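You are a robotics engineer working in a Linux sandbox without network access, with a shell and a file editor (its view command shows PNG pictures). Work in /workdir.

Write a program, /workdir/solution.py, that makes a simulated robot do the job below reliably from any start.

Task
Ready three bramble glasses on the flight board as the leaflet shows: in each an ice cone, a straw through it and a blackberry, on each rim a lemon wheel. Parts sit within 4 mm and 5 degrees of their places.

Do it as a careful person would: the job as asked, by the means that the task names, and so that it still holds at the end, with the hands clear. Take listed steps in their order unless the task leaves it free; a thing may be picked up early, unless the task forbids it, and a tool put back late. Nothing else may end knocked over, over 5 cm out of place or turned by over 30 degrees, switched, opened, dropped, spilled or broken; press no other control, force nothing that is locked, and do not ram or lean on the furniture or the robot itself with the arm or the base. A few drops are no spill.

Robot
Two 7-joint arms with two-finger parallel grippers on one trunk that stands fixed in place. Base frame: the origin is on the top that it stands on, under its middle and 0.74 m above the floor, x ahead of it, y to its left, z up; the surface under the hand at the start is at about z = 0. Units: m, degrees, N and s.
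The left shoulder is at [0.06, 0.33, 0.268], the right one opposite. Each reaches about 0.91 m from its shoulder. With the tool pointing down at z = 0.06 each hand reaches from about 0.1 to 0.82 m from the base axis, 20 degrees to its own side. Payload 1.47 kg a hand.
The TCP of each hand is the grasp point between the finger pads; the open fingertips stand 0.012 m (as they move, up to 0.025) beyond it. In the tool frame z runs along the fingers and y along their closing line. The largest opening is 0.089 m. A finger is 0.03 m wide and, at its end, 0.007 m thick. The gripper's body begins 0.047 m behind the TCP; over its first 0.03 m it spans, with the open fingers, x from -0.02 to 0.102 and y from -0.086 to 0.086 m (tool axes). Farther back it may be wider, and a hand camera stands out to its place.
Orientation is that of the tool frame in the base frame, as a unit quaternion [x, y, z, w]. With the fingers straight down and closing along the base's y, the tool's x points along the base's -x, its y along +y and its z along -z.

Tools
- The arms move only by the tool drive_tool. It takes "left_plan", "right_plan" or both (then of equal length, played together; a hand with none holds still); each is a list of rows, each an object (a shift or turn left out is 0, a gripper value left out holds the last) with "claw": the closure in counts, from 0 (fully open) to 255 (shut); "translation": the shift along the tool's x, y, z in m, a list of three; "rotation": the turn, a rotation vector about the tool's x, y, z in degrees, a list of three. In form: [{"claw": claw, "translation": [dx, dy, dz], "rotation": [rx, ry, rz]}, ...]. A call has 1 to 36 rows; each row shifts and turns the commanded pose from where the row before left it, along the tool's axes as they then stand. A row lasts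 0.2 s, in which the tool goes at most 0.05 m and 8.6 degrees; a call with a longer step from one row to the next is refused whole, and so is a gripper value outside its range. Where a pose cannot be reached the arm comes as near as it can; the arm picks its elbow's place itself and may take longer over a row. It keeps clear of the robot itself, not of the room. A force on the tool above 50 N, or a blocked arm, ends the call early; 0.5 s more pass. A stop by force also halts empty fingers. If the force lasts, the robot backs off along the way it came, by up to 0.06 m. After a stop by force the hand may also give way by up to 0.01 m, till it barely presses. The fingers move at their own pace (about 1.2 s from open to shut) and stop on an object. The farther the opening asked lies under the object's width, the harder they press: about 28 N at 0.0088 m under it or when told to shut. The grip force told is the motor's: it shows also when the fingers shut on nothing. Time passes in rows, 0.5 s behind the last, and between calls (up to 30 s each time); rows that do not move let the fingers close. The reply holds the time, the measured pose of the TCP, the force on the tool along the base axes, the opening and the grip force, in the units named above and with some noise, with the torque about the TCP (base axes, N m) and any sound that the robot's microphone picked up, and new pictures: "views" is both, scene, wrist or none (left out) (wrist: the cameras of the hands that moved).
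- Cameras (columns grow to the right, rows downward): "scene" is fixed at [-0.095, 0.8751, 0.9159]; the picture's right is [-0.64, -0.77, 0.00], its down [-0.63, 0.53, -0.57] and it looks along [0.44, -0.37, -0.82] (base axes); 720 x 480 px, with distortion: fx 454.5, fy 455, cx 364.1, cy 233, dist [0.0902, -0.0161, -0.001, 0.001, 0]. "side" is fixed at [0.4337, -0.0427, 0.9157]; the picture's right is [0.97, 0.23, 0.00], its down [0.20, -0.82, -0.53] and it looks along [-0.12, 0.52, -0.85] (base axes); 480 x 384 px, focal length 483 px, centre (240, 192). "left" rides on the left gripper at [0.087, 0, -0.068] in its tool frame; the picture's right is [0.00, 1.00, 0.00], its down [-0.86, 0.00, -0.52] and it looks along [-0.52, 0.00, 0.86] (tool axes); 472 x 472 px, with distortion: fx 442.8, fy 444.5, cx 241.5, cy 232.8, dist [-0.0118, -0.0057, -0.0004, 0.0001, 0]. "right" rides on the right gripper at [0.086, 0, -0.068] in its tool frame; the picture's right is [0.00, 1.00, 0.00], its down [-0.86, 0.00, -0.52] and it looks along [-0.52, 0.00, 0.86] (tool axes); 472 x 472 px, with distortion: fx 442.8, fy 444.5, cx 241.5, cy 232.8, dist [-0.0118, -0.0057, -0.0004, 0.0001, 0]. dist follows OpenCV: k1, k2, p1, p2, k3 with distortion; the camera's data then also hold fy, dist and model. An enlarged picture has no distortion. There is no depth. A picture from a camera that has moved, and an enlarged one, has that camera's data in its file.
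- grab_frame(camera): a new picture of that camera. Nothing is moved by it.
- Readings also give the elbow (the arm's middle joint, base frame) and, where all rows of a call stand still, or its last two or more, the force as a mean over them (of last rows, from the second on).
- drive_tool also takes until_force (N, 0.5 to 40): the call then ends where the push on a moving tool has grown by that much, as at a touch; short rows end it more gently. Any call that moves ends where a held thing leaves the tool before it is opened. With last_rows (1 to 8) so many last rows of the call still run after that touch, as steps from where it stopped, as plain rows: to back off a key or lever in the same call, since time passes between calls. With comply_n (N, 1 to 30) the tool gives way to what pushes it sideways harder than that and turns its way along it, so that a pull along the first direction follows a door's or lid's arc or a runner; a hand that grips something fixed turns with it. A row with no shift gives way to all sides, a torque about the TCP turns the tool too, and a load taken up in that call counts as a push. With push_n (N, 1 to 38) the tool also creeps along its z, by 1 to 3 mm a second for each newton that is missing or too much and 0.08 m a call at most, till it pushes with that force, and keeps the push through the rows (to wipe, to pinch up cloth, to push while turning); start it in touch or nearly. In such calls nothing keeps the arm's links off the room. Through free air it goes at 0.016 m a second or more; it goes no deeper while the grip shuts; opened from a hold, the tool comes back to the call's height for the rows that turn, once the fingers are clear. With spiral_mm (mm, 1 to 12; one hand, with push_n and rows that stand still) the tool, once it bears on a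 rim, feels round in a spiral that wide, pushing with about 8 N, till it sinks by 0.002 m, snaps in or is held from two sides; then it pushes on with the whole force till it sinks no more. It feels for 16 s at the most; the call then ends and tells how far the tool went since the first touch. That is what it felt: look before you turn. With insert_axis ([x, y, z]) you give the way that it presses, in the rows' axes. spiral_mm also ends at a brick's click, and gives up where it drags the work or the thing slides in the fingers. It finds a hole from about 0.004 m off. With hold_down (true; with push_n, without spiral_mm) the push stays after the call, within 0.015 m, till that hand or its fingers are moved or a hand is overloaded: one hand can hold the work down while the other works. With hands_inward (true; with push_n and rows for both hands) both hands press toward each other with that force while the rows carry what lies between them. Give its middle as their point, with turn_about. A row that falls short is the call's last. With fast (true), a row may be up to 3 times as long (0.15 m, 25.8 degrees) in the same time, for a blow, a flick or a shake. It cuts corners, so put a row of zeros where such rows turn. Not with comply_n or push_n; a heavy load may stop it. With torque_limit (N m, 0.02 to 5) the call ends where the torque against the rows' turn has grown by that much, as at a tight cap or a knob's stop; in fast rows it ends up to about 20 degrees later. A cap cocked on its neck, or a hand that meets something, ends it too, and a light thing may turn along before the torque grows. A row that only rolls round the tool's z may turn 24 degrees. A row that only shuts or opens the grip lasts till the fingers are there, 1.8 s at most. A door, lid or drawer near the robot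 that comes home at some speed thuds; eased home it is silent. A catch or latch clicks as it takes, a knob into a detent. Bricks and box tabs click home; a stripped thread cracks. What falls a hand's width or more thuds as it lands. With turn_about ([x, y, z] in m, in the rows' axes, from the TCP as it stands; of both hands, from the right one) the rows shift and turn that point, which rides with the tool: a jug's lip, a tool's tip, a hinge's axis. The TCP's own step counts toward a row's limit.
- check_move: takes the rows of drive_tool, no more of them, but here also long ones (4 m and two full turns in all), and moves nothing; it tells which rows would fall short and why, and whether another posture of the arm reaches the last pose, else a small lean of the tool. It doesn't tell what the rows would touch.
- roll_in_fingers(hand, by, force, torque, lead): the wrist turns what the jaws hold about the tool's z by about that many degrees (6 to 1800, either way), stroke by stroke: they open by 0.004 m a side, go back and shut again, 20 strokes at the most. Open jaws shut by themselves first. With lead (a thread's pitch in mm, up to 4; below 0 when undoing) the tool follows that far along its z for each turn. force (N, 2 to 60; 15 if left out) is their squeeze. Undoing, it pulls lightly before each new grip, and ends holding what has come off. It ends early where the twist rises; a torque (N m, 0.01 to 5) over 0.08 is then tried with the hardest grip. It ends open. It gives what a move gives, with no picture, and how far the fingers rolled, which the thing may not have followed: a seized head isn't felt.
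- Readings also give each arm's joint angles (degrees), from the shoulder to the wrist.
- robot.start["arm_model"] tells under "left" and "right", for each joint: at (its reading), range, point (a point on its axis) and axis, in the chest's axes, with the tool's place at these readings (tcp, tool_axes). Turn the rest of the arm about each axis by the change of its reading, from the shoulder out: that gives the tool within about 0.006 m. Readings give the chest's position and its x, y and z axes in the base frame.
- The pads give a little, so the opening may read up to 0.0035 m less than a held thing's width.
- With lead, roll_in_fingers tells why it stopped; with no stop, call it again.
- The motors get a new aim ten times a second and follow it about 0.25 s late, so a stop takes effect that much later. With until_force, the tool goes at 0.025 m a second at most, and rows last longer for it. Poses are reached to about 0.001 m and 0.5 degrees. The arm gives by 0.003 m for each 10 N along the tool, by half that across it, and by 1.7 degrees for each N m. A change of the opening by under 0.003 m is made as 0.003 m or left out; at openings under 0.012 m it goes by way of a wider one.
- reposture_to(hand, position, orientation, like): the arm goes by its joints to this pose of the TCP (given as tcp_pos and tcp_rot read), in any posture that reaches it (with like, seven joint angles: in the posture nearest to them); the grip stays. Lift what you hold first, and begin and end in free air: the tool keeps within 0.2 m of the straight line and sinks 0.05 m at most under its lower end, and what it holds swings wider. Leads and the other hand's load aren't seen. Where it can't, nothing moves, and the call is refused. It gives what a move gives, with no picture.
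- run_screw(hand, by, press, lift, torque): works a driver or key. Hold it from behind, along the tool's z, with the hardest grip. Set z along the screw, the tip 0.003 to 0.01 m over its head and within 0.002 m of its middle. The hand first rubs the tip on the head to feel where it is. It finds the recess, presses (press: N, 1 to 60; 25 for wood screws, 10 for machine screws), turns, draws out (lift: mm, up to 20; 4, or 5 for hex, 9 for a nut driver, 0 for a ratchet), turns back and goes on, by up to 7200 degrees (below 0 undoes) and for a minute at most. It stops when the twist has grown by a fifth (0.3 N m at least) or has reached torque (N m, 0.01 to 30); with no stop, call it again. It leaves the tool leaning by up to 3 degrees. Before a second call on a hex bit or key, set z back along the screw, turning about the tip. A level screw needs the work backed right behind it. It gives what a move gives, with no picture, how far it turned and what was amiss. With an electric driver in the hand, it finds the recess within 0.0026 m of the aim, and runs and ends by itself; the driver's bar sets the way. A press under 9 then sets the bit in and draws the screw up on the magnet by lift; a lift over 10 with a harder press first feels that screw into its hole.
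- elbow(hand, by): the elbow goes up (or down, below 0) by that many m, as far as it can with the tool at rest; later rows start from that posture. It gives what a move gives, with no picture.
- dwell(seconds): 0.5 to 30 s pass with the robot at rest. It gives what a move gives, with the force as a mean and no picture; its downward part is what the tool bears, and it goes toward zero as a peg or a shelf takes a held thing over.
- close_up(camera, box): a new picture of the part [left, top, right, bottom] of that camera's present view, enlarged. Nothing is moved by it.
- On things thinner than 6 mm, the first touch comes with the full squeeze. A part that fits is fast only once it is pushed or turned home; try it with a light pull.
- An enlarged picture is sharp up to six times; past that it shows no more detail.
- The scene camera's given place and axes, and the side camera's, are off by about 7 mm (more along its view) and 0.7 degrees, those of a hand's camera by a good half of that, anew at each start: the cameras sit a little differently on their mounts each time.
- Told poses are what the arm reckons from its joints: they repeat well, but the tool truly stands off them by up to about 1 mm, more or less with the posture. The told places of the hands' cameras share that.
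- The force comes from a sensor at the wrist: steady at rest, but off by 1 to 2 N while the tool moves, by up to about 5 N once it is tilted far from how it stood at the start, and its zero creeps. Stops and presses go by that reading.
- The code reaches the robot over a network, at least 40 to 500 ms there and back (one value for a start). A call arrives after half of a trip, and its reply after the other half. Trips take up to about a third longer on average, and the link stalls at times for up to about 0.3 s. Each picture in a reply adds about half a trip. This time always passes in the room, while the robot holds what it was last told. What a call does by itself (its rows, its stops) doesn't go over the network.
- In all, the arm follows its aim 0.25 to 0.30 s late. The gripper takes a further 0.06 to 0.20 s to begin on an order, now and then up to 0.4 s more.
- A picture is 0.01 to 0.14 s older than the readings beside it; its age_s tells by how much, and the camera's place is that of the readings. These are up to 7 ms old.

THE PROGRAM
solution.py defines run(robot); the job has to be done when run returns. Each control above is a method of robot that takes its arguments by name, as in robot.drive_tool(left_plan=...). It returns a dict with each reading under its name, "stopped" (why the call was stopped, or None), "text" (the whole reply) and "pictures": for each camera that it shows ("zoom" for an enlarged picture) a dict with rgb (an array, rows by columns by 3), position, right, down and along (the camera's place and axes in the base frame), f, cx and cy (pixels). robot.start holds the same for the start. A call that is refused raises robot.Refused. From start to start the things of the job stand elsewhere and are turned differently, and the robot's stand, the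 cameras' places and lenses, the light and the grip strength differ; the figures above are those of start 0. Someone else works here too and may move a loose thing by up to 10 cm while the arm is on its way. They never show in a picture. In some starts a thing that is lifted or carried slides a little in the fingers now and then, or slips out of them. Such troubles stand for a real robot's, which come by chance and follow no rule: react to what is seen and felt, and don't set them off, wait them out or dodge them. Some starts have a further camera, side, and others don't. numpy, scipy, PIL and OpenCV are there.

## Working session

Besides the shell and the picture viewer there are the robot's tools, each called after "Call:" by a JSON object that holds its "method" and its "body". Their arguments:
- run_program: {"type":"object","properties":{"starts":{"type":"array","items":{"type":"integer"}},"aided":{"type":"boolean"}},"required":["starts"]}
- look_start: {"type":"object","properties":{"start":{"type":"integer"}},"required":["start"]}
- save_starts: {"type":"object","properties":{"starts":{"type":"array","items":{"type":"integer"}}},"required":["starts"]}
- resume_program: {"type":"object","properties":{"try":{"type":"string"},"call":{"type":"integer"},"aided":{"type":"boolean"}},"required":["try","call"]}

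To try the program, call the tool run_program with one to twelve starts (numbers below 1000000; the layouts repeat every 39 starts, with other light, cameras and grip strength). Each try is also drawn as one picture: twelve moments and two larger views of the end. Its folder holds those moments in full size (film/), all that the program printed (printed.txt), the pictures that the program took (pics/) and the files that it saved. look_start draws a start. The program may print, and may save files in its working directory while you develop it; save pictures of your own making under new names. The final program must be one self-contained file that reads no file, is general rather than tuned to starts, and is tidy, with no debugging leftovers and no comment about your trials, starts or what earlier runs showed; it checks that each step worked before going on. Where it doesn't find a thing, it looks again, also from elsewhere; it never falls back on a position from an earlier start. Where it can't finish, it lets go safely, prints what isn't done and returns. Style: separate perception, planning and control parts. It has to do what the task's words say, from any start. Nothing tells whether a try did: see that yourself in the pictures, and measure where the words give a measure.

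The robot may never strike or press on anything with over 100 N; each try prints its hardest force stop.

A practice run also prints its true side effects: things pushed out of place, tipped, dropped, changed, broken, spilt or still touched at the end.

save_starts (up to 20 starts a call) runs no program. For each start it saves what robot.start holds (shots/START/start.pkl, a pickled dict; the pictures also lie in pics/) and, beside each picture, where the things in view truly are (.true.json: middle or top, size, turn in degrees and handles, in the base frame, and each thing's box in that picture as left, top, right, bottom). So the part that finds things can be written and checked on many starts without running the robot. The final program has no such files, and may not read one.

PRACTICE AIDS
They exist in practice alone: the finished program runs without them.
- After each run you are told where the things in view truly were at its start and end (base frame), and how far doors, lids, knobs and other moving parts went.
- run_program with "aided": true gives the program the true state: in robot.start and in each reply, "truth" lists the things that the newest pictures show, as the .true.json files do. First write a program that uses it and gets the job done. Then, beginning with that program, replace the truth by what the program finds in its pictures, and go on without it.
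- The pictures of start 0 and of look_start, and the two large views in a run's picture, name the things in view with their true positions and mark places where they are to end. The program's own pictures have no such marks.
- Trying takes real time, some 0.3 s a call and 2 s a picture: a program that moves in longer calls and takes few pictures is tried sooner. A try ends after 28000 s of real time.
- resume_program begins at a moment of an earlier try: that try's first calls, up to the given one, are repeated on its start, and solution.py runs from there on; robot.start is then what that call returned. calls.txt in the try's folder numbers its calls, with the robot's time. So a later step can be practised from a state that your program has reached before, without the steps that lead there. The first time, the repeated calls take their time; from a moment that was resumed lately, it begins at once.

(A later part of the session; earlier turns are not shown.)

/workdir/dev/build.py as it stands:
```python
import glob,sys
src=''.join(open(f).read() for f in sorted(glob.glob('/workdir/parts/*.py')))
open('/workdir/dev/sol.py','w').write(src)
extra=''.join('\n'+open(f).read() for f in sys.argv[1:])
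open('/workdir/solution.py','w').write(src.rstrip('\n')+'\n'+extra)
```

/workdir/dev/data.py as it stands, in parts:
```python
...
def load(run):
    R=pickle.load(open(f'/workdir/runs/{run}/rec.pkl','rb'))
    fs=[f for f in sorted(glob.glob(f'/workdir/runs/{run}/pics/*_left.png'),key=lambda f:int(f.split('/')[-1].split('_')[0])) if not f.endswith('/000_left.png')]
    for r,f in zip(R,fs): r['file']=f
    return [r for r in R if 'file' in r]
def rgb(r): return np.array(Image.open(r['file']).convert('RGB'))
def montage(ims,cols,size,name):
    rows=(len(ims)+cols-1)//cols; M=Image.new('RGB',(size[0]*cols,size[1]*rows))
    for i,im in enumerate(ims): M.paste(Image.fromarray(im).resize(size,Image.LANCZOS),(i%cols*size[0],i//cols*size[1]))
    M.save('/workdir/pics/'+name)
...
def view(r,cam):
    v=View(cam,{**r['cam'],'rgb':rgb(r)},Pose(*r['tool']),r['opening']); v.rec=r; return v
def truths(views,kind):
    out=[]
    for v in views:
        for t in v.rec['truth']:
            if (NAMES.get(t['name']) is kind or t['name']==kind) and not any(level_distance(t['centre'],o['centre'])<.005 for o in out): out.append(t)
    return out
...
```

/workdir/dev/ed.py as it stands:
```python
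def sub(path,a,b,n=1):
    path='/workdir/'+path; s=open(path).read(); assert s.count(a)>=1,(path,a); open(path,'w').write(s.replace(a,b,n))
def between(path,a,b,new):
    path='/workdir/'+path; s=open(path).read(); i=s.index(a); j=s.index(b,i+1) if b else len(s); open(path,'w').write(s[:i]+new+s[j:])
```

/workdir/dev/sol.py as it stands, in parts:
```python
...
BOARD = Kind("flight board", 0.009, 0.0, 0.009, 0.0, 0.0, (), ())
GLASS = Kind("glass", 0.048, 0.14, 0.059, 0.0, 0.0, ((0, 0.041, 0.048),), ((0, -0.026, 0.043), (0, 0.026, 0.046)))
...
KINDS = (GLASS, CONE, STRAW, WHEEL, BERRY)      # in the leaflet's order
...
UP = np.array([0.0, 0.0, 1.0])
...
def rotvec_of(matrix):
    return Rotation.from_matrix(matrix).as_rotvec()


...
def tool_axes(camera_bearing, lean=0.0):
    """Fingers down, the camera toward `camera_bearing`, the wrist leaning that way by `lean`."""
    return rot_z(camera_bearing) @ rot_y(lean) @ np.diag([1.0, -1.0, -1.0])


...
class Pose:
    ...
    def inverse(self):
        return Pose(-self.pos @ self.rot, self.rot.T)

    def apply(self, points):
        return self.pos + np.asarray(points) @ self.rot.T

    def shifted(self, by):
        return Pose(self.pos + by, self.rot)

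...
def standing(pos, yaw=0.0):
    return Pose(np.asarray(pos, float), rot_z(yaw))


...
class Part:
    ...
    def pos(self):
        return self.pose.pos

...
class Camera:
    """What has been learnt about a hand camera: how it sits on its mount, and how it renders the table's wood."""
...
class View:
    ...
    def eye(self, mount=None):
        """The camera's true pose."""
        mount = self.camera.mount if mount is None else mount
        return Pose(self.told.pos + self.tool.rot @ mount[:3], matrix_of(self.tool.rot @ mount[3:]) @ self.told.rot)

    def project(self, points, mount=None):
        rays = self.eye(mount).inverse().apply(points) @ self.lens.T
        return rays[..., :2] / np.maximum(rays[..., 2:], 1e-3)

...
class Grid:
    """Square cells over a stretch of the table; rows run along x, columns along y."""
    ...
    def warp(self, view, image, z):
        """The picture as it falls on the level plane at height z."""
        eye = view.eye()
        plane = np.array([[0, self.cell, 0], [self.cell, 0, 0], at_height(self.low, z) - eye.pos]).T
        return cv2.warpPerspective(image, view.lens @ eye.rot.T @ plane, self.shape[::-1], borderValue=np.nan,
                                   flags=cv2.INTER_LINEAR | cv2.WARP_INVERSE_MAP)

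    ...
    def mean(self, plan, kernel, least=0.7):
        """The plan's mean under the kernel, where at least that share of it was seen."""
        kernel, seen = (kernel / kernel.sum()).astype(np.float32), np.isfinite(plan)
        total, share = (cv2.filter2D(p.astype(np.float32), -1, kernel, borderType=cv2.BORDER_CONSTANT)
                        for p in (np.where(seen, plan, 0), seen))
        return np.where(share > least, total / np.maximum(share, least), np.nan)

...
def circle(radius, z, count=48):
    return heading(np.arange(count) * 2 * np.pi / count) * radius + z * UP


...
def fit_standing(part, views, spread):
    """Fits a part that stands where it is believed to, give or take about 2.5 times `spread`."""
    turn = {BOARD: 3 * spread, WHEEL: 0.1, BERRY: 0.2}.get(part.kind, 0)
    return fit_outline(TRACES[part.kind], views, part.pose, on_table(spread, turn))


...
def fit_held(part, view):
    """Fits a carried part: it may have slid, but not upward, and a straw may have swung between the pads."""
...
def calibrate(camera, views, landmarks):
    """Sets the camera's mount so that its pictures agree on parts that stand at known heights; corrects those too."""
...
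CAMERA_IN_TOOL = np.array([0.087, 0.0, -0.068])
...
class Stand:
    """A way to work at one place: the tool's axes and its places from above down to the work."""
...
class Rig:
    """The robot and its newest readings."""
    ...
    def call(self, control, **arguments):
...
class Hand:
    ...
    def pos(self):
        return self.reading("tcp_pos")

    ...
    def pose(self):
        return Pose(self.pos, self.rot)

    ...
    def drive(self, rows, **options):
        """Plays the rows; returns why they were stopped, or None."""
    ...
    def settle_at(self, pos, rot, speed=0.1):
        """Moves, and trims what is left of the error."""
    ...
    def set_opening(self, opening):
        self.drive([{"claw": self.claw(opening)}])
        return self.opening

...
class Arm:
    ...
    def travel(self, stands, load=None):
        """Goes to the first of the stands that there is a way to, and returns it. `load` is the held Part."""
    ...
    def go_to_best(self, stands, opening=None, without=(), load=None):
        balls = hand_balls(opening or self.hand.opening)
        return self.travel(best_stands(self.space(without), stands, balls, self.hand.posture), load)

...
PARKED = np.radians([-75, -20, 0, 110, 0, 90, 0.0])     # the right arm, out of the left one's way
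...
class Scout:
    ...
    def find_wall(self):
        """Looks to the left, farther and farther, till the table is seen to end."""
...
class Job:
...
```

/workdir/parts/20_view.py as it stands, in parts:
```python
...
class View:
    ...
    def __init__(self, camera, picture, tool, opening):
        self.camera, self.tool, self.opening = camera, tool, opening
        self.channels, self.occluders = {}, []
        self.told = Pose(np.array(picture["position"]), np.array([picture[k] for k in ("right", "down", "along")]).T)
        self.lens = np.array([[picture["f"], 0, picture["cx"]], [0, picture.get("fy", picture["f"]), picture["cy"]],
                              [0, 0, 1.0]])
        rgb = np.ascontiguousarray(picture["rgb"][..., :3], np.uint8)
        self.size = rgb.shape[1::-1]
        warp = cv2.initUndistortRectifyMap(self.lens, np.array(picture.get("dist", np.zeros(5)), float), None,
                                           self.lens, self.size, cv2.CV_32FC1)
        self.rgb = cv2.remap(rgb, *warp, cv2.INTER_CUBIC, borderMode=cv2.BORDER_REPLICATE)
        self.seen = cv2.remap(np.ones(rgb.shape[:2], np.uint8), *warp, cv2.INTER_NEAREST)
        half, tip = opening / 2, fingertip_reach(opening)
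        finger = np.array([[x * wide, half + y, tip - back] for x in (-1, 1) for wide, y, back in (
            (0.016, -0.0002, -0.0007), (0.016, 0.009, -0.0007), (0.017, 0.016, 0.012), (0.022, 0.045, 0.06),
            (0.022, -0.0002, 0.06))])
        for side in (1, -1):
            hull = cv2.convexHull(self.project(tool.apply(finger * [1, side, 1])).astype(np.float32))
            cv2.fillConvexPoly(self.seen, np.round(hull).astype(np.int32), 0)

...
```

View /workdir/pics/m1.png

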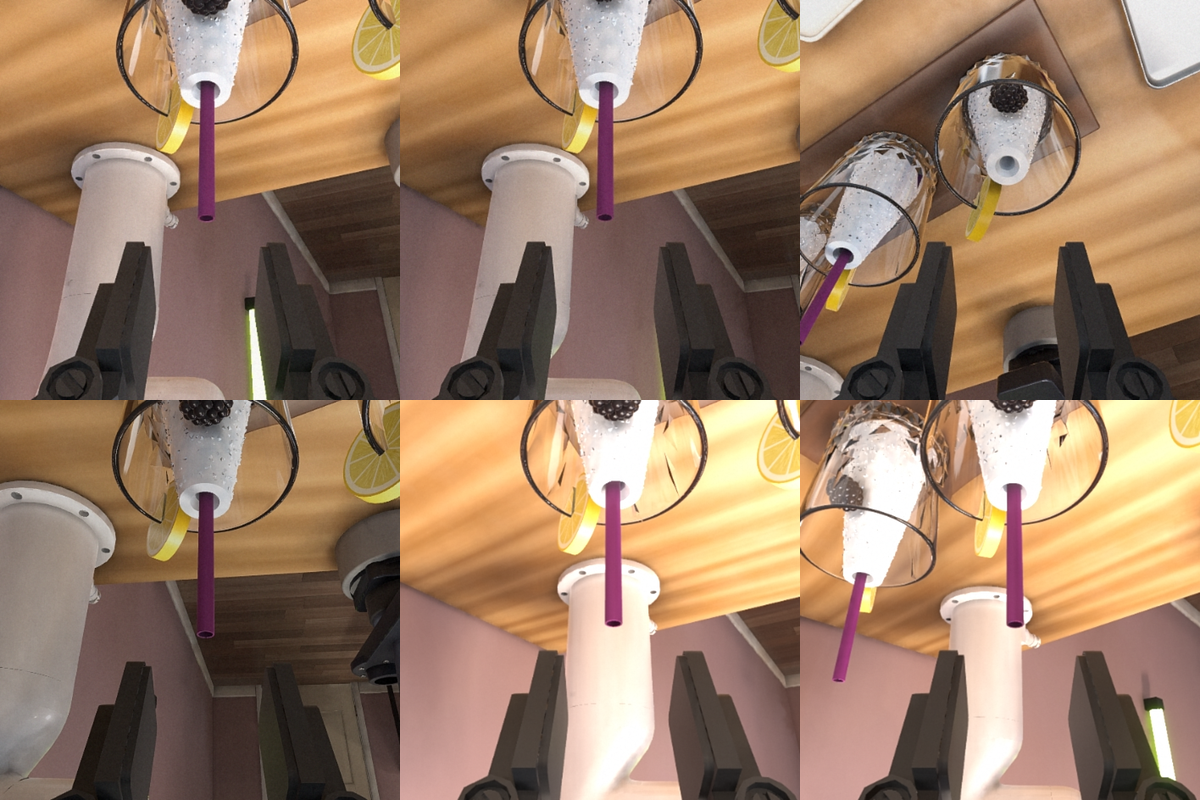

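```bash
cd /workdir && cat > dev/tmid.py <<'E'
import sys,glob,pickle,numpy as np
for pre in sys.argv[1:]:
  for d in sorted(glob.glob('/workdir/runs/%s*'%pre)):
    R=pickle.load(open(d+'/rec.pkl','rb')); o={}; s={}
    for r in R:
        p,rot=r['tool']
        for name,k,a,b,q in r['fits']:
            if name=='fit_held' and q>.35 and r['tag'].startswith('take'):
                c=b[0]+b[1][:,2]*{'straw':.065,'ice cone':.045,'glass':.048}.get(k,0)
                o.setdefault(k,[]).append(((c-p)@rot)[1]*1000)
    print(d[14:],*['%s %s'%(k[:5],np.round(v[:4],1)) for k,v in o.items()])
E
python3 dev/tmid.py 039 040
```

```text
039_start1 glass [-0.  -1.1] ice c [-0.9 -0.8  0.2] straw [ 0.5  0.8 -0.6] lemon [-0.4 -0. ] black [-1.6  1.4  1.9  1.3]
039_start8 glass [ 0.8 -1.1 -1.1 -0.6] ice c [0.9 1. ] straw [1.5 1.2] lemon [1.9] black [2.2 1.3 1.4 1.7]
040_start10 glass [-0.7 -0.3] ice c [-1.1 -0.2  0.5] straw [ 1.  -1.1 -1.1] lemon [-0.2  0.5  0.2] black [-0.8 -1.4 -0.7]
040_start11 glass [0.9 0.3] ice c [-1.5 -0.7  0.5 -0.2] straw [ 1.1 -0.2 -0.2] lemon [0.6 0.6 0.8] black [-0.7 -0.6 -0.1]
040_start13 glass [0.4 0.3] ice c [0.9 1.1 0.8] straw [0.2 0.8 0.2] lemon [0.3 0.7 1. ] black [-0.2  0.4  0.9  0.8]
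040_start14 glass [-0.3 -1.8] ice c [-1.6 -1.2  0.6 -0.9] straw [-1.6 -1.5] lemon [-1.6  0.2  0.5] black [ 0.1 -1.1  0.4  0.2]
040_start15 glass [ 0.2 -0.6 -0.1] ice c [0.1 0.8 0.9] straw [-1.   1.2  0.7] lemon [1.  1.4 1.3] black [ 1.1 -1.4 -0.4]
040_start9 glass [-0.6] ice c [ 1.1 -0.4 -0.1 -0.6] straw [ 1.6  1.8 -0.7] lemon [0.8 0.9] black [-1.1  0.6  0.9]
```

```bash
cd /workdir && python3 - <<'E'
import sys; sys.path.insert(0,'dev')
from data import *
ims=[]
for run in ('040_start10','040_start9'):
    R=load(run); cam=Camera(); cam.wood=R[-1]['wood']; cam.mount=R[-1]['mount']
    rel=[]
    for i,r in enumerate(R):
        T=Pose(*r['tool']); c=r['cam']; P=T.inverse()@Pose(np.array(c['position']),np.array([c[k] for k in ('right','down','along')]).T)
        rel.append(np.r_[P.pos*1000,P.rot[1,2]*1000,P.rot[1,1]*1000])
        if r['tag'].startswith('take') and any(f[0]=='fit_held' and f[1]=='straw' for f in r['fits']):
            v=view(r,cam); im=v.rgb.copy()
            for z in np.linspace(-.01,.03,9):
              for x in (0,.015):
                a=v.project(T.apply([x,0,z])); cv2.circle(im,(int(round(a[0])),int(round(a[1]))),1,(0,255,0) if x==0 else (255,255,0),-1)
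            ims.append(im[230:430,140:340])
    rel=np.array(rel); print(rel.mean(0),rel.std(0),R[5]['tool'][0]*1000,R[5]['cam']['position'],R[5]['cam']['right'])
montage(ims[:6],3,(400,400),'m1.png')
E
```

```text
[ 86.85  -0.05 -66.47   1.72   1.98] [0.75 0.72 0.33 1.45 1.26] [ 146.1 -124.5  377. ] [ 0.18 -0.14  0.48] [-0.5  -0.87 -0.  ]
[ 88.19   0.3  -65.42  -0.69  -1.26] [0.84 0.65 0.35 1.25 1.15] [ 146.2 -128.4  376.8] [ 0.18 -0.15  0.48] [-0.5  -0.87 -0.  ]
```

View /workdir/pics/m1.png

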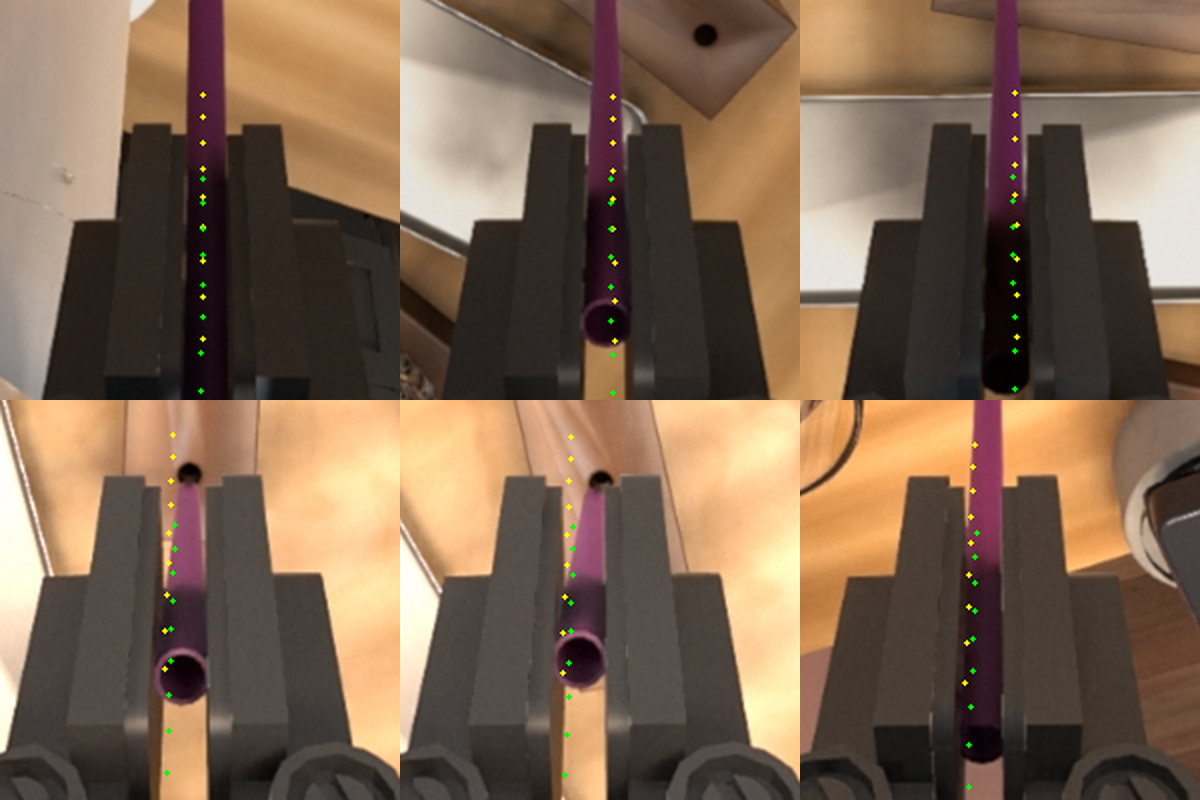

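```bash
cd /workdir && cat > dev/trel.py <<'E'
from data import *
for run in sys.argv[1:]:
    R=pickle.load(open(f'/workdir/runs/{run}/rec.pkl','rb'))
    A=[];b=[];A2=[];b2=[]
    T=[Pose(*r['tool']) for r in R]; C=[Pose(np.array(r['cam']['position']),np.array([r['cam'][k] for k in ('right','down','along')]).T) for r in R]
    A=np.vstack([np.c_[t.rot,np.eye(3)] for t in T]); b=np.concatenate([c.pos-t.pos for t,c in zip(T,C)])
    x=np.linalg.lstsq(A,b,rcond=None)[0]; res=(b-A@x).reshape(-1,3)
    r0=(T[0].rot.T@C[0].rot); b2=np.concatenate([rotvec_of(c.rot@(t.rot@r0).T) for t,c in zip(T,C)])
    y=np.linalg.lstsq(A,b2,rcond=None)[0]; res2=(b2-A@y).reshape(-1,3)
    E=[]
    for r in R:
        for name,k,a,bb,q in r['fits']:
            if name=='fit_standing' and q>.4 and k in('glass','ice cone'):
                c=[t for t in r['truth'] if np.linalg.norm(t['centre']-bb[0])<.005]
                if c: E.append(bb[0]-c[0]['centre'])
    print(run,'in tool',x[:3]*1e3,'base',x[3:]*1e3,'res',res.std(0)*1e3,'| rot base',y[3:]*1e3,'res',res2.std(0)*1e3,'| ERR',np.mean(E,0)[:2]*1e3,np.std(E,0)[:2]*1e3)
E
cd dev; python3 trel.py 040_start9 040_start10 040_start11 040_start13 040_start14 040_start15 039_start1 039_start8; python3 -c "
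import pickle
d=pickle.load(open('/workdir/shots/3/start.pkl','rb')); print({k:v for k,v in d['pictures']['left'].items() if k!='rgb'}); print(d['left_tcp_pos'],d['left_tcp_rot'],d['left_joint angles'])"
```

```text
040_start9 in tool [ 88.22  -0.01 -66.79] base [-0.62 -0.77 -1.42] res [0.26 0.29 0.28] | rot base [-0.37 -0.13 -1.06] res [1.24 1.26 1.18] | ERR [-0.69 -1.03] [0.45 0.3 ]
040_start10 in tool [ 86.56   0.   -67.72] base [ 0.82 -0.55 -1.31] res [0.24 0.26 0.23] | rot base [-0.43  1.09  2.64] res [1.02 0.88 1.21] | ERR [ 1.08 -0.62] [0.28 0.53]
040_start11 in tool [ 86.54   0.01 -67.84] base [ 0.57 -0.97 -1.6 ] res [0.26 0.32 0.28] | rot base [0.74 0.83 0.32] res [1.26 1.07 1.37] | ERR [ 0.51 -1.02] [0.53 0.34]
040_start13 in tool [ 86.58  -0.01 -67.82] base [ 0.48 -1.06 -1.66] res [0.21 0.22 0.26] | rot base [2.33 0.99 0.67] res [0.98 0.89 1.  ] | ERR [ 0.25 -1.14] [0.62 0.38]
040_start14 in tool [ 86.55   0.05 -67.78] base [-0.45  0.85 -1.42] res [0.23 0.26 0.26] | rot base [ 1.11 -1.4   0.76] res [0.99 1.01 1.12] | ERR [-0.73  1.43] [0.8 0.9]
040_start15 in tool [ 86.54  -0.05 -67.65] base [-0.68 -0.79 -1.4 ] res [0.27 0.29 0.27] | rot base [-0.41  0.66 -2.35] res [1.22 1.1  1.33] | ERR [-0.63 -1.22] [0.54 0.4 ]
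039_start1 in tool [ 86.54   0.02 -67.6 ] base [-1.02  0.08 -1.28] res [0.28 0.3  0.26] | rot base [-0.3  -2.5   0.69] res [1.19 1.2  1.24] | ERR [-0.86 -0.22] [0.48 0.47]
039_start8 in tool [ 86.56   0.01 -67.76] base [-0.72 -0.69 -1.39] res [0.24 0.22 0.22] | rot base [0.14 0.24 0.12] res [0.87 0.95 1.04] | ERR [-0.62 -0.4 ] [0.49 0.31]
{'position': array([0.2754, 0.4771, 0.4015]), 'right': array([0.0023, 1.    , 0.0017]), 'down': array([ 0.8565, -0.0028,  0.5161]), 'along': array([ 5.161e-01,  3.000e-04, -8.565e-01]), 'f': 442.8, 'cx': 241.5, 'cy': 232.8, 'fy': 444.5, 'dist': array([-0.0118, -0.0057, -0.0004,  0.0001,  0.    ]), 'model': 'radial', 'age_s': 0.092}
[0.3619, 0.4762, 0.3348] [0.001, 1.0, 0.001, -0.001] [-51.5, -29.9, 19.4, 125.4, 9.5, 83.2, 144.3]
```

```bash
cd /workdir && cat > dev/tvar.py <<'E'
from data import *
K={k.name:k for k in KINDS+(BOARD,)}
for run in sys.argv[1:]:
  R=load(run)
  T=[Pose(*r['tool']) for r in R]; C=[Pose(np.array(r['cam']['position']),np.array([r['cam'][k] for k in ('right','down','along')]).T) for r in R]
  A=np.vstack([np.c_[t.rot,np.eye(3)] for t in T]); b=np.concatenate([c.pos-t.pos for t,c in zip(T,C)]); x=np.linalg.lstsq(A,b,rcond=None)[0]
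  for var in 'TAB':
    cam=Camera(); cam.wood=R[-1]['wood']; cam.mount=R[-1]['mount'].copy()
    def V(i):
        v=view(R[i],cam)
        if var=='A': v.told=T[i]@(T[0].inverse()@C[0])
        if var=='B': v.told=C[i].shifted(-x[3:])
        return v
    n=min(i for i,r in enumerate(R) if r['tag'].startswith('take/'))
    views=[V(i) for i in range(n) if 'take_stock' not in R[i]['tag'] and (i>=n-2 or 'look_twice' not in R[i]['tag'])]
    b=truths(views,'flight board')[0]
    marks=[Part(BOARD,standing(b['centre'],np.radians(b['yaw'])))]+[Part(GLASS,standing(t['centre'])) for t in truths(views,GLASS)]
    calibrate(cam,views,marks)
    E={}; H=[]
    for i,r in enumerate(R):
        for name,k,a,bb,q in r['fits']:
            if name=='fit_standing' and q>.4 and k in('glass','ice cone'):
                c=[t for t in r['truth'] if np.linalg.norm(t['centre']-bb[0])<.005]
                if c: f=fit_standing(Part(K[k],standing(c[0]['centre'])),[V(i)],.0015); E.setdefault(tuple(c[0]['centre']),[]).append((f.pose.pos-c[0]['centre'])[:2]*1e3)
            if name=='fit_held' and q>.35 and k in('straw','ice cone') and r['tag'].startswith('take'):
                v=V(i); f=fit_held(Part(K[k],Pose(*bb)),v); H.append(((f.pose.apply(.055*UP)-T[i].pos)@T[i].rot)[1]*1e3)
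    al=np.concatenate(list(E.values())); w=np.concatenate([np.array(e)-np.mean(e,0) for e in E.values() if len(e)>1])
    print(run,var,'mean',al.mean(0),'sd',al.std(0),'within',w.std(0),'held y %.2f %.2f'%(np.mean(H),np.std(H)),flush=True)
E
cd dev; (python3 tvar.py 040_start9 040_start10 040_start11 > o1.txt &  python3 tvar.py 040_start13 040_start14 040_start15 > o2.txt; wait); cat o1.txt o2.txt
```

```text
040_start9 T mean [-0.7  -1.01] sd [0.46 0.3 ] within [0.31 0.16] held y 0.47 0.93
040_start9 A mean [-0.24  0.1 ] sd [1.34 0.66] within [0.95 0.42] held y 0.19 0.25
040_start9 B mean [-0.12 -0.12] sd [0.77 0.34] within [0.56 0.26] held y 0.01 0.33
040_start10 T mean [ 1.1  -0.63] sd [0.29 0.53] within [0.15 0.18] held y -0.35 0.81
040_start10 A mean [0.31 0.13] sd [0.38 0.44] within [0.31 0.25] held y -0.26 0.27
040_start10 B mean [0.16 0.03] sd [0.37 0.56] within [0.25 0.33] held y -0.37 0.26
040_start11 T mean [ 0.65 -1.06] sd [0.71 0.43] within [0.37 0.14] held y -0.19 0.72
040_start11 A mean [-0.06  0.14] sd [0.63 0.4 ] within [0.37 0.24] held y -0.37 0.17
040_start11 B mean [-0.25  0.05] sd [0.45 0.32] within [0.28 0.16] held y -0.21 0.27
040_start13 T mean [ 0.26 -1.1 ] sd [0.6  0.37] within [0.42 0.22] held y 0.61 0.38
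040_start13 A mean [-0.75 -0.03] sd [0.62 0.44] within [0.42 0.27] held y -0.15 0.06
040_start13 B mean [-0.87  0.15] sd [0.53 0.33] within [0.33 0.15] held y -0.15 0.18
040_start14 T mean [-0.74  1.41] sd [0.82 0.93] within [0.51 0.6 ] held y -0.79 0.87
040_start14 A mean [-0.77  0.57] sd [0.84 0.93] within [0.52 0.67] held y -0.41 0.14
040_start14 B mean [-0.6   0.74] sd [0.91 1.02] within [0.61 0.72] held y -0.71 0.28
040_start15 T mean [-0.62 -1.23] sd [0.53 0.42] within [0.39 0.29] held y 0.47 0.70
040_start15 A mean [-0.23 -0.15] sd [0.42 0.4 ] within [0.23 0.21] held y -0.13 0.15
040_start15 B mean [-0.2  -0.26] sd [0.32 0.31] within [0.16 0.15] held y 0.25 0.12
```

```bash
cd /workdir && python3 - <<'E'
import sys; sys.path.insert(0,'dev')
from ed import *
sub('parts/20_view.py','''        self.told = Pose(np.array(picture["position"]), np.array([picture[k] for k in ("right", "down", "along")]).T)
''','''        self.told = Pose(tool.apply(CAMERA_IN_TOOL), np.array([picture[k] for k in ("right", "down", "along")]).T)
''')
s=open('dev/tvar.py').read()
s=s.replace("for var in 'TAB':","for var in 'CO':").replace("    E={}; H=[]\n","""    if var=='O':
        M=[]
        for i,r in enumerate(R):
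            for name,k,a,bb,q in r['fits']:
                if name in('fit_standing','fit_freely') and q>.4 and k in('glass','ice cone'):
                    c=[t for t in r['truth'] if np.linalg.norm(t['centre']-bb[0])<.005]
                    if c: P=standing(c[0]['centre']); M+=[(P,m) for m in fit_standing(Part(K[k],P),[V(i)],.0015).matches]
        def res(x): return np.concatenate([((t.view.project(P.apply(t.points),x)-px)*t.normals).sum(1)*np.sqrt(w) for P,(t,px,w) in M])
        cam.mount=least_squares(res,cam.mount,loss='soft_l1',x_scale=.003).x
    E={}; H=[]
""").replace("flush=True","cam.mount*1e3,flush=True")
open('dev/tvar.py','w').write(s)
E
python3 dev/build.py dev/debug.py; cd dev; (python3 tvar.py 040_start9 040_start10 040_start11 > o1.txt &  python3 tvar.py 040_start13 040_start14 040_start15 > o2.txt; wait); cat o1.txt o2.txt
```

```text
040_start9 C mean [-0.23 -0.03] sd [1.04 0.63] within [0.74 0.41] held y 0.25 0.26 [-7.22  2.13 -0.32 -6.82 -1.29 -2.24]
040_start9 O mean [-0.14 -0.26] sd [0.43 0.39] within [0.27 0.27] held y -0.05 0.22 [-6.52  2.09  1.17 -8.64 -4.87  2.28]
040_start10 C mean [0.04 0.11] sd [0.45 0.69] within [0.29 0.52] held y -0.12 0.30 [ 0.43 -1.03 -1.07  1.48  5.52 -6.38]
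040_start10 O mean [0.16 0.02] sd [0.33 0.46] within [0.24 0.32] held y -0.14 0.28 [ 0.72 -1.09 -0.07  2.52  3.87 -7.73]
040_start11 C mean [-0.75  0.75] sd [1.11 0.83] within [0.72 0.59] held y -0.62 0.33 [ 1.03 -1.65 -0.42  4.58  7.48  0.35]
040_start11 O mean [-0.26 -0.03] sd [0.62 0.45] within [0.42 0.33] held y 0.16 0.18 [ 2.42 -0.86  0.45  6.07  3.63 -0.73]
040_start13 C mean [-0.79  0.34] sd [0.61 0.4 ] within [0.46 0.27] held y -0.43 0.16 [ 0.51 -1.65  6.05  0.82  5.22 -4.64]
040_start13 O mean [-0.37  0.07] sd [0.51 0.41] within [0.38 0.31] held y 0.11 0.10 [ 1.06 -1.41  5.93  3.1   4.61 -9.56]
040_start14 C mean [-0.69  0.71] sd [0.99 0.91] within [0.62 0.68] held y -0.06 0.26 [-2.83 -0.71 -0.07 -0.2   5.62 -7.56]
040_start14 O mean [-0.28  0.51] sd [0.59 0.73] within [0.34 0.56] held y -0.46 0.22 [-1.44 -1.25 -0.38 -2.34  3.72 -6.79]
040_start15 C mean [-0.38 -0.39] sd [0.6  0.49] within [0.35 0.31] held y 0.63 0.16 [-2.15 -3.69  5.47  6.13 -2.37 -4.41]
040_start15 O mean [-0.16 -0.11] sd [0.49 0.44] within [0.34 0.32] held y -0.04 0.20 [-2.01 -4.81  5.87  4.59 -3.15 -8.86]
```

```bash
cd /workdir && cat > dev/exp8.py <<'E'

np.set_printoptions(precision=2,suppress=True,linewidth=200)
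def run(robot):
    rig=Rig(robot); h=Hand(rig,'left')
    h.settle_at(np.array([.3,.1,.25]),tool_axes(2.5,0.3))
    def P():
        out=[]
        for _ in range(4): rig.call('dwell',seconds=.5); out.append(h.pos)
        return np.mean(out,0),np.std(out,0)
    p,s=P(); print('noise',s*1e3)
    for d in ([.3,0,0],[.3,0,0],[.3,0,0],[-.3,0,0],[-.3,0,0],[0,.5,0],[0,.5,0],[0,-1,0],[0,0,-15],[.5,0,0],[.5,0,0],[0,0,0],'c',[1,0,0],[0,0,30],[0,0,-30],[0,0,0],[0,-.5,0]):
        if d=='c': h.set_opening(.03)
        else: h.drive([{'translation':(np.array(d)*1e-3@h.rot).tolist()}])
        first=h.pos; q,s=P(); print(d,(q-p)*1e3,'creep',(q-first)*1e3); p=q
E
python3 dev/build.py dev/exp8.py
```

```text
(no output)
```

Call:
{"method": "run_program", "body": {"starts": [10], "aided": true}}

```text
start 10: the program crashed; ended at 2 s after 1 calls; force stops 0; side effects: none; picture: runs/041_start10/film.png
truly, at the start (base frame, m): flight board middle [0.291, 0.016, 0.009], turned -103.0 degrees; serving glass middle [0.085, 0.206, 0.048], turned 173.0 degrees; ice cone middle [0.268, -0.225, 0.054], turned -89.0 degrees; purple straw middle [0.231, -0.319, 0.088], turned -99.0 degrees; garnish blackberry middle [0.461, -0.006, 0.013], turned -15.0 degrees; lemon wheel middle [0.469, 0.164, 0.032], turned -17.0 degrees; serving glass middle [0.427, 0.394, 0.048], turned 110.0 degrees; ice cone middle [0.358, -0.224, 0.054], turned -19.0 degrees; purple straw middle [0.275, -0.326, 0.088], turned -99.0 degrees; garnish blackberry middle [0.456, -0.051, 0.013], turned -6.0 degrees; lemon wheel middle [0.456, 0.121, 0.032], turned -17.0 degrees; serving glass middle [0.246, 0.358, 0.048], turned 73.0 degrees; ice cone middle [0.448, -0.222, 0.054],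 turned 51.0 degrees; purple straw middle [0.32, -0.334, 0.088], turned -99.0 degrees; garnish blackberry middle [0.452, -0.097, 0.013], turned 3.0 degrees; lemon wheel middle [0.443, 0.078, 0.032], turned -17.0 degrees
truly, at the end (base frame, m): flight board middle [0.291, 0.016, 0.009], turned -103.0 degrees; serving glass middle [0.085, 0.206, 0.048], turned 173.0 degrees; ice cone middle [0.268, -0.225, 0.054], turned -89.0 degrees; purple straw middle [0.231, -0.319, 0.088], turned -99.0 degrees; garnish blackberry middle [0.461, -0.006, 0.013], turned -15.0 degrees; lemon wheel middle [0.469, 0.164, 0.032], turned -17.0 degrees; serving glass middle [0.427, 0.394, 0.048], turned 110.0 degrees; ice cone middle [0.358, -0.224, 0.054], turned -19.0 degrees; purple straw middle [0.275, -0.326, 0.088], turned -99.0 degrees; garnish blackberry middle [0.456, -0.051, 0.013], turned -6.0 degrees; lemon wheel middle [0.456, 0.121, 0.032], turned -17.0 degrees; serving glass middle [0.246, 0.358, 0.048], turned 73.0 degrees; ice cone middle [0.448, -0.222, 0.054], turned 51.0 degrees; purple straw middle [0.32, -0.334, 0.088], turned -99.0 degrees; garnish blackberry middle [0.452, -0.097, 0.013], turned 3.0 degrees; lemon wheel middle [0.443, 0.078, 0.032], turned -17.0 degrees
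Traceback (most recent call last):
  File "solution.py", line 2007, in run
    h.settle_at(np.array([.3,.1,.25]),tool_axes(2.5,0.3))
    ~~~~~~~~~~~^^^^^^^^^^^^^^^^^^^^^^^^^^^^^^^^^^^^^^^^^^
  File "solution.py", line 1450, in settle_at
    self.move(pos, rot, speed)
    ~~~~~~~~~^^^^^^^^^^^^^^^^^
  File "solution.py", line 1445, in move
    self.move_through([(pos, self.rot if rot is None else rot)], speed)
    ~~~~~~~~~~~~~~~~~^^^^^^^^^^^^^^^^^^^^^^^^^^^^^^^^^^^^^^^^^^^^^^^^^^
  File "solution.py", line 1442, in move_through
    raise Setback(f"the {self.side} hand was stopped: {stopped}")
<run_path>.Setback: the left hand was stopped: stopped in row 5 (left hand): the arm was blocked (forearm on something outside); the commanded pose is now the measured one
```

```bash
cd /workdir && python3 - <<'E'
import sys; sys.path.insert(0,'dev')
from ed import *
sub('dev/exp8.py',"""    rig=Rig(robot); h=Hand(rig,'left')
    h.settle_at(np.array([.3,.1,.25]),tool_axes(2.5,0.3))
""","""    j=Job(robot); h=j.hand; rig=h.rig
    j.spare_arm.travel([Stand(None, [], posture=PARKED)]); j.scout.find_wall()
    j.arm.go_to_best([Stand(tool_axes(t,.3),[np.array([.3,.1,.25])]) for t in (0,1,2,3,4,5)])
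""")
E
python3 dev/build.py dev/exp8.py
```

```text
(no output)
```

Call:
{"method": "run_program", "body": {"starts": [10], "aided": true}}

```text
start 10: the program ran to its end; ended at 112 s after 100 calls; force stops 0; side effects: none; picture: runs/042_start10/film.png
truly, at the start (base frame, m): flight board middle [0.291, 0.016, 0.009], turned -103.0 degrees; serving glass middle [0.085, 0.206, 0.048], turned 173.0 degrees; ice cone middle [0.268, -0.225, 0.054], turned -89.0 degrees; purple straw middle [0.231, -0.319, 0.088], turned -99.0 degrees; garnish blackberry middle [0.461, -0.006, 0.013], turned -15.0 degrees; lemon wheel middle [0.469, 0.164, 0.032], turned -17.0 degrees; serving glass middle [0.427, 0.394, 0.048], turned 110.0 degrees; ice cone middle [0.358, -0.224, 0.054], turned -19.0 degrees; purple straw middle [0.275, -0.326, 0.088], turned -99.0 degrees; garnish blackberry middle [0.456, -0.051, 0.013], turned -6.0 degrees; lemon wheel middle [0.456, 0.121, 0.032], turned -17.0 degrees; serving glass middle [0.246, 0.358, 0.048], turned 73.0 degrees; ice cone middle [0.448, -0.222, 0.054], turned 51.0 degrees; purple straw middle [0.32, -0.334, 0.088], turned -99.0 degrees; garnish blackberry middle [0.452, -0.097, 0.013], turned 3.0 degrees; lemon wheel middle [0.443, 0.078, 0.032], turned -17.0 degrees
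truly, at the end (base frame, m): flight board middle [0.291, 0.016, 0.009], turned -103.0 degrees; serving glass middle [0.085, 0.206, 0.048], turned 173.0 degrees; ice cone middle [0.268, -0.225, 0.054], turned -89.0 degrees; purple straw middle [0.231, -0.319, 0.088], turned -99.0 degrees; garnish blackberry middle [0.461, -0.006, 0.013], turned -15.0 degrees; lemon wheel middle [0.469, 0.164, 0.032], turned -17.0 degrees; serving glass middle [0.427, 0.394, 0.048], turned 110.0 degrees; ice cone middle [0.358, -0.224, 0.054], turned -19.0 degrees; purple straw middle [0.275, -0.326, 0.088], turned -99.0 degrees; garnish blackberry middle [0.456, -0.051, 0.013], turned -6.0 degrees; lemon wheel middle [0.456, 0.121, 0.032], turned -17.0 degrees; serving glass middle [0.246, 0.358, 0.048], turned 73.0 degrees; ice cone middle [0.448, -0.222, 0.054], turned 51.0 degrees; purple straw middle [0.32, -0.334, 0.088], turned -99.0 degrees; garnish blackberry middle [0.452, -0.097, 0.013], turned 3.0 degrees; lemon wheel middle [0.443, 0.078, 0.032], turned -17.0 degrees
noise [0. 0. 0.]
[0.3, 0, 0] [0. 0. 0.] creep [0. 0. 0.]
[0.3, 0, 0] [0. 0. 0.] creep [0. 0. 0.]
[0.3, 0, 0] [0. 0. 0.] creep [0. 0. 0.]
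[-0.3, 0, 0] [0. 0. 0.] creep [0. 0. 0.]
[-0.3, 0, 0] [0. 0. 0.] creep [0. 0. 0.]
[0, 0.5, 0] [0. 0. 0.] creep [0. 0. 0.]
[0, 0.5, 0] [-0.7  0.5  0. ] creep [0. 0. 0.]
[0, -1, 0] [ 0.7  -0.6  -0.27] creep [0.   0.   0.02]
[0, 0, -15] [ -0.02   0.1  -14.28] creep [0.07 0.2  0.05]
[0.5, 0, 0] [-0.05  0.    0.  ] creep [ 0.02  0.   -0.05]
[0.5, 0, 0] [ 0.68 -0.2  -0.25] creep [-0.8 -0.1  0.1]
[0, 0, 0] [0. 0. 0.] creep [0. 0. 0.]
c [ 0.1  0.  -0.1] creep [0. 0. 0.]
[1, 0, 0] [ 1.3 -0.3  0. ] creep [ 0.  -0.1  0.1]
[0, 0, 30] [-0.2  0.8 30.2] creep [-0.2  0.1  0.1]
[0, 0, -30] [ -0.3  -0.7 -29.8] creep [-0.3 -0.3 -0.1]
[0, 0, 0] [0. 0. 0.] creep [0. 0. 0.]
[0, -0.5, 0] [0. 0. 0.] creep [0. 0. 0.]
```

```bash
cd /workdir && cat > dev/exp8.py <<'E'

np.set_printoptions(precision=2,suppress=True,linewidth=200)
def run(robot):
    j=Job(robot); h=j.hand; rig=h.rig
    j.spare_arm.travel([Stand(None, [], posture=PARKED)]); j.scout.find_wall()
    j.arm.go_to_best([Stand(tool_axes(t,-.5),[np.array([.43,.12,.16])]) for t in (0,1,2,3,4,5)])
    rig.call('dwell',seconds=1); v0=h.view(); c0=np.array(rig.reply['pictures']['left']['position'])
    g=Grid((.38,.05),(.52,.2),.0002)
    def plan(v):
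        w=copy.copy(v); w.told=v0.told; w.tool=v0.tool
        return np.nan_to_num(g.warp(w,v.rgb.mean(2).astype(np.float32),0.012),nan=128).astype(np.float32)
    win=cv2.createHanningWindow(g.shape[::-1],cv2.CV_32F); tot=np.zeros(3)
    for d in [[.25,0,0]]*8+[[-.25,0,0]]*6+[[0,.25,0]]*8:
        h.drive([{'translation':(np.array(d)*1e-3@h.rot).tolist()}]); tot+=d
        v=h.view(); W=np.eye(2,3,dtype=np.float32); cv2.findTransformECC(plan(v0),plan(v),W,cv2.MOTION_TRANSLATION)
        e=v.eye(); hit=lambda e:e.pos+e.rot[:,2]*(0.012-e.pos[2])/e.rot[2,2]
        print(tot[:2],'read',(h.pos-v0.tool.pos)[:2]*1e3,'cam',(np.array(rig.reply['pictures']['left']['position'])-c0)[:2]*1e3,'hit',(hit(e)-hit(v0.eye()))[:2]*1e3,'seen',-W[::-1,2]*.2)
E
python3 dev/build.py dev/exp8.py
```

```text
(no output)
```

Call:
{"method": "run_program", "body": {"starts": [10]}}

```text
start 10: the program crashed; ended at 9 s after 5 calls; force stops 0; side effects: none; picture: runs/043_start10/film.png
truly, at the start (base frame, m): flight board middle [0.291, 0.016, 0.009], turned -103.0 degrees; serving glass middle [0.085, 0.206, 0.048], turned 173.0 degrees; ice cone middle [0.268, -0.225, 0.054], turned -89.0 degrees; purple straw middle [0.231, -0.319, 0.088], turned -99.0 degrees; garnish blackberry middle [0.461, -0.006, 0.013], turned -15.0 degrees; lemon wheel middle [0.469, 0.164, 0.032], turned -17.0 degrees; serving glass middle [0.427, 0.394, 0.048], turned 110.0 degrees; ice cone middle [0.358, -0.224, 0.054], turned -19.0 degrees; purple straw middle [0.275, -0.326, 0.088], turned -99.0 degrees; garnish blackberry middle [0.456, -0.051, 0.013], turned -6.0 degrees; lemon wheel middle [0.456, 0.121, 0.032], turned -17.0 degrees; serving glass middle [0.246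, 0.358, 0.048], turned 73.0 degrees; ice cone middle [0.448, -0.222, 0.054], turned 51.0 degrees; purple straw middle [0.32, -0.334, 0.088], turned -99.0 degrees; garnish blackberry middle [0.452, -0.097, 0.013], turned 3.0 degrees; lemon wheel middle [0.443, 0.078, 0.032], turned -17.0 degrees
truly, at the end (base frame, m): flight board middle [0.291, 0.016, 0.009], turned -103.0 degrees; serving glass middle [0.085, 0.206, 0.048], turned 173.0 degrees; ice cone middle [0.268, -0.225, 0.054], turned -89.0 degrees; purple straw middle [0.231, -0.319, 0.088], turned -99.0 degrees; garnish blackberry middle [0.461, -0.006, 0.013], turned -15.0 degrees; lemon wheel middle [0.469, 0.164, 0.032], turned -17.0 degrees; serving glass middle [0.427, 0.394, 0.048], turned 110.0 degrees; ice cone middle [0.358, -0.224, 0.054], turned -19.0 degrees; purple straw middle [0.275, -0.326, 0.088], turned -99.0 degrees; garnish blackberry middle [0.456, -0.051, 0.013], turned -6.0 degrees; lemon wheel middle [0.456, 0.121, 0.032], turned -17.0 degrees; serving glass middle [0.246, 0.358, 0.048], turned 73.0 degrees; ice cone middle [0.448, -0.222, 0.054], turned 51.0 degrees; purple straw middle [0.32, -0.334, 0.088], turned -99.0 degrees; garnish blackberry middle [0.452, -0.097, 0.013], turned 3.0 degrees; lemon wheel middle [0.443, 0.078, 0.032], turned -17.0 degrees
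Traceback (most recent call last):
  File "solution.py", line 2008, in run
    j.arm.go_to_best([Stand(tool_axes(t,-.5),[np.array([.43,.12,.16])]) for t in (0,1,2,3,4,5)])
    ~~~~~~~~~~~~~~~~^^^^^^^^^^^^^^^^^^^^^^^^^^^^^^^^^^^^^^^^^^^^^^^^^^^^^^^^^^^^^^^^^^^^^^^^^^^^
  File "solution.py", line 1567, in go_to_best
    return self.travel(best_stands(self.space(without), stands, balls, self.hand.posture), load)
           ~~~~~~~~~~~^^^^^^^^^^^^^^^^^^^^^^^^^^^^^^^^^^^^^^^^^^^^^^^^^^^^^^^^^^^^^^^^^^^^^^^^^^
  File "solution.py", line 1551, in travel
    raise Setback("the arm finds no way there")
<run_path>.Setback: the arm finds no way there
```

```bash
cd /workdir && sed -i 's/np.array(\[.43,.12,.16\])/np.array([.29,.02,.13])/; s/Grid((.38,.05),(.52,.2),.0002)/Grid((.22,-.05),(.36,.09),.0002)/' dev/exp8.py && sed -i 's/    j.arm.go_to_best/    j.scout.room.clutter_y=-.15; j.arm.go_to_best([Stand(tool_axes(t,0),[np.array([.29,.02,.3])]) for t in (0,1,2,3,4,5)])\n    j.arm.go_to_best/' dev/exp8.py && python3 dev/build.py dev/exp8.py
```

```text
(no output)
```

Call:
{"method": "run_program", "body": {"starts": [10], "aided": true}}

```text
start 10: the program ran to its end; ended at 39 s after 53 calls; force stops 0; side effects: none; picture: runs/044_start10/film.png
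truly, at the start (base frame, m): flight board middle [0.291, 0.016, 0.009], turned -103.0 degrees; serving glass middle [0.085, 0.206, 0.048], turned 173.0 degrees; ice cone middle [0.268, -0.225, 0.054], turned -89.0 degrees; purple straw middle [0.231, -0.319, 0.088], turned -99.0 degrees; garnish blackberry middle [0.461, -0.006, 0.013], turned -15.0 degrees; lemon wheel middle [0.469, 0.164, 0.032], turned -17.0 degrees; serving glass middle [0.427, 0.394, 0.048], turned 110.0 degrees; ice cone middle [0.358, -0.224, 0.054], turned -19.0 degrees; purple straw middle [0.275, -0.326, 0.088], turned -99.0 degrees; garnish blackberry middle [0.456, -0.051, 0.013], turned -6.0 degrees; lemon wheel middle [0.456, 0.121, 0.032], turned -17.0 degrees; serving glass middle [0.246, 0.358, 0.048], turned 73.0 degrees; ice cone middle [0.448, -0.222, 0.054], turned 51.0 degrees; purple straw middle [0.32, -0.334, 0.088], turned -99.0 degrees; garnish blackberry middle [0.452, -0.097, 0.013], turned 3.0 degrees; lemon wheel middle [0.443, 0.078, 0.032], turned -17.0 degrees
truly, at the end (base frame, m): flight board middle [0.291, 0.016, 0.009], turned -103.0 degrees; serving glass middle [0.085, 0.206, 0.048], turned 173.0 degrees; ice cone middle [0.268, -0.225, 0.054], turned -89.0 degrees; purple straw middle [0.231, -0.319, 0.088], turned -99.0 degrees; garnish blackberry middle [0.461, -0.006, 0.013], turned -15.0 degrees; lemon wheel middle [0.469, 0.164, 0.032], turned -17.0 degrees; serving glass middle [0.427, 0.394, 0.048], turned 110.0 degrees; ice cone middle [0.358, -0.224, 0.054], turned -19.0 degrees; purple straw middle [0.275, -0.326, 0.088], turned -99.0 degrees; garnish blackberry middle [0.456, -0.051, 0.013], turned -6.0 degrees; lemon wheel middle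 [0.456, 0.121, 0.032], turned -17.0 degrees; serving glass middle [0.246, 0.358, 0.048], turned 73.0 degrees; ice cone middle [0.448, -0.222, 0.054], turned 51.0 degrees; purple straw middle [0.32, -0.334, 0.088], turned -99.0 degrees; garnish blackberry middle [0.452, -0.097, 0.013], turned 3.0 degrees; lemon wheel middle [0.443, 0.078, 0.032], turned -17.0 degrees
[0.25 0.  ] read [0. 0.] cam [0. 0.] hit [0. 0.] seen [ 0.01 -0.  ]
[0.5 0. ] read [0. 0.] cam [0. 0.] hit [0. 0.] seen [ 0.01 -0.02]
[0.75 0.  ] read [ 0.8 -0.9] cam [ 0.8 -0.9] hit [ 0.91 -0.97] seen [ 0.7  -0.78]
[1. 0.] read [ 0.7 -0.8] cam [ 0.7 -0.9] hit [ 0.83 -0.87] seen [ 0.67 -0.7 ]
[1.25 0.  ] read [ 0.7 -0.8] cam [ 0.7 -0.9] hit [ 0.81 -0.87] seen [ 0.67 -0.69]
[1.5 0. ] read [ 0.7 -0.8] cam [ 0.7 -0.9] hit [ 0.81 -0.87] seen [ 0.67 -0.69]
[1.75 0.  ] read [ 0.7 -0.8] cam [ 0.7 -0.9] hit [ 0.81 -0.87] seen [ 0.66 -0.71]
[2. 0.] read [ 2.2 -0.9] cam [ 2. -1.] hit [ 2.2  -0.85] seen [ 1.99 -1.1 ]
[1.75 0.  ] read [ 2.1 -0.9] cam [ 1.9 -0.9] hit [ 2.12 -0.85] seen [ 1.94 -1.08]
[1.5 0. ] read [ 1.4 -0.1] cam [ 1.3 -0.1] hit [ 1.49 -0.06] seen [ 1.23 -0.3 ]
[1.25 0.  ] read [ 1.4 -0.2] cam [ 1.3 -0.2] hit [ 1.47 -0.16] seen [ 1.24 -0.38]
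[1. 0.] read [ 0.6 -0.9] cam [ 0.4 -0.9] hit [ 0.67 -0.79] seen [ 0.57 -0.67]
[0.75 0.  ] read [ 0.7 -0.9] cam [ 0.5 -0.9] hit [ 0.77 -0.81] seen [ 0.63 -0.71]
[0.5 0. ] read [ 0.7 -0.9] cam [ 0.5 -0.9] hit [ 0.77 -0.81] seen [ 0.63 -0.72]
[0.5  0.25] read [ 0.1 -0.2] cam [0. 0.] hit [ 0.12 -0.12] seen [-0.14  0.06]
[0.5 0.5] read [ 0.2 -0.3] cam [ 0.1 -0.1] hit [ 0.24 -0.24] seen [-0.05 -0.03]
[0.5  0.75] read [ 0.2 -0.3] cam [ 0.1 -0.1] hit [ 0.22 -0.24] seen [-0.08 -0.03]
[0.5 1. ] read [0.8 0.5] cam [0.6 0.7] hit [0.86 0.48] seen [0.6 0.3]
[0.5  1.25] read [0.7 0.5] cam [0.5 0.7] hit [0.76 0.5 ] seen [0.51 0.34]
[0.5 1.5] read [0.  1.3] cam [-0.1  1.3] hit [0.08 1.36] seen [-0.22  1.12]
[0.5  1.75] read [0.  1.2] cam [-0.1  1.2] hit [0.08 1.24] seen [-0.18  0.99]
[0.5 2. ] read [0.  1.2] cam [-0.1  1.2] hit [0.08 1.26] seen [-0.17  1.06]
```

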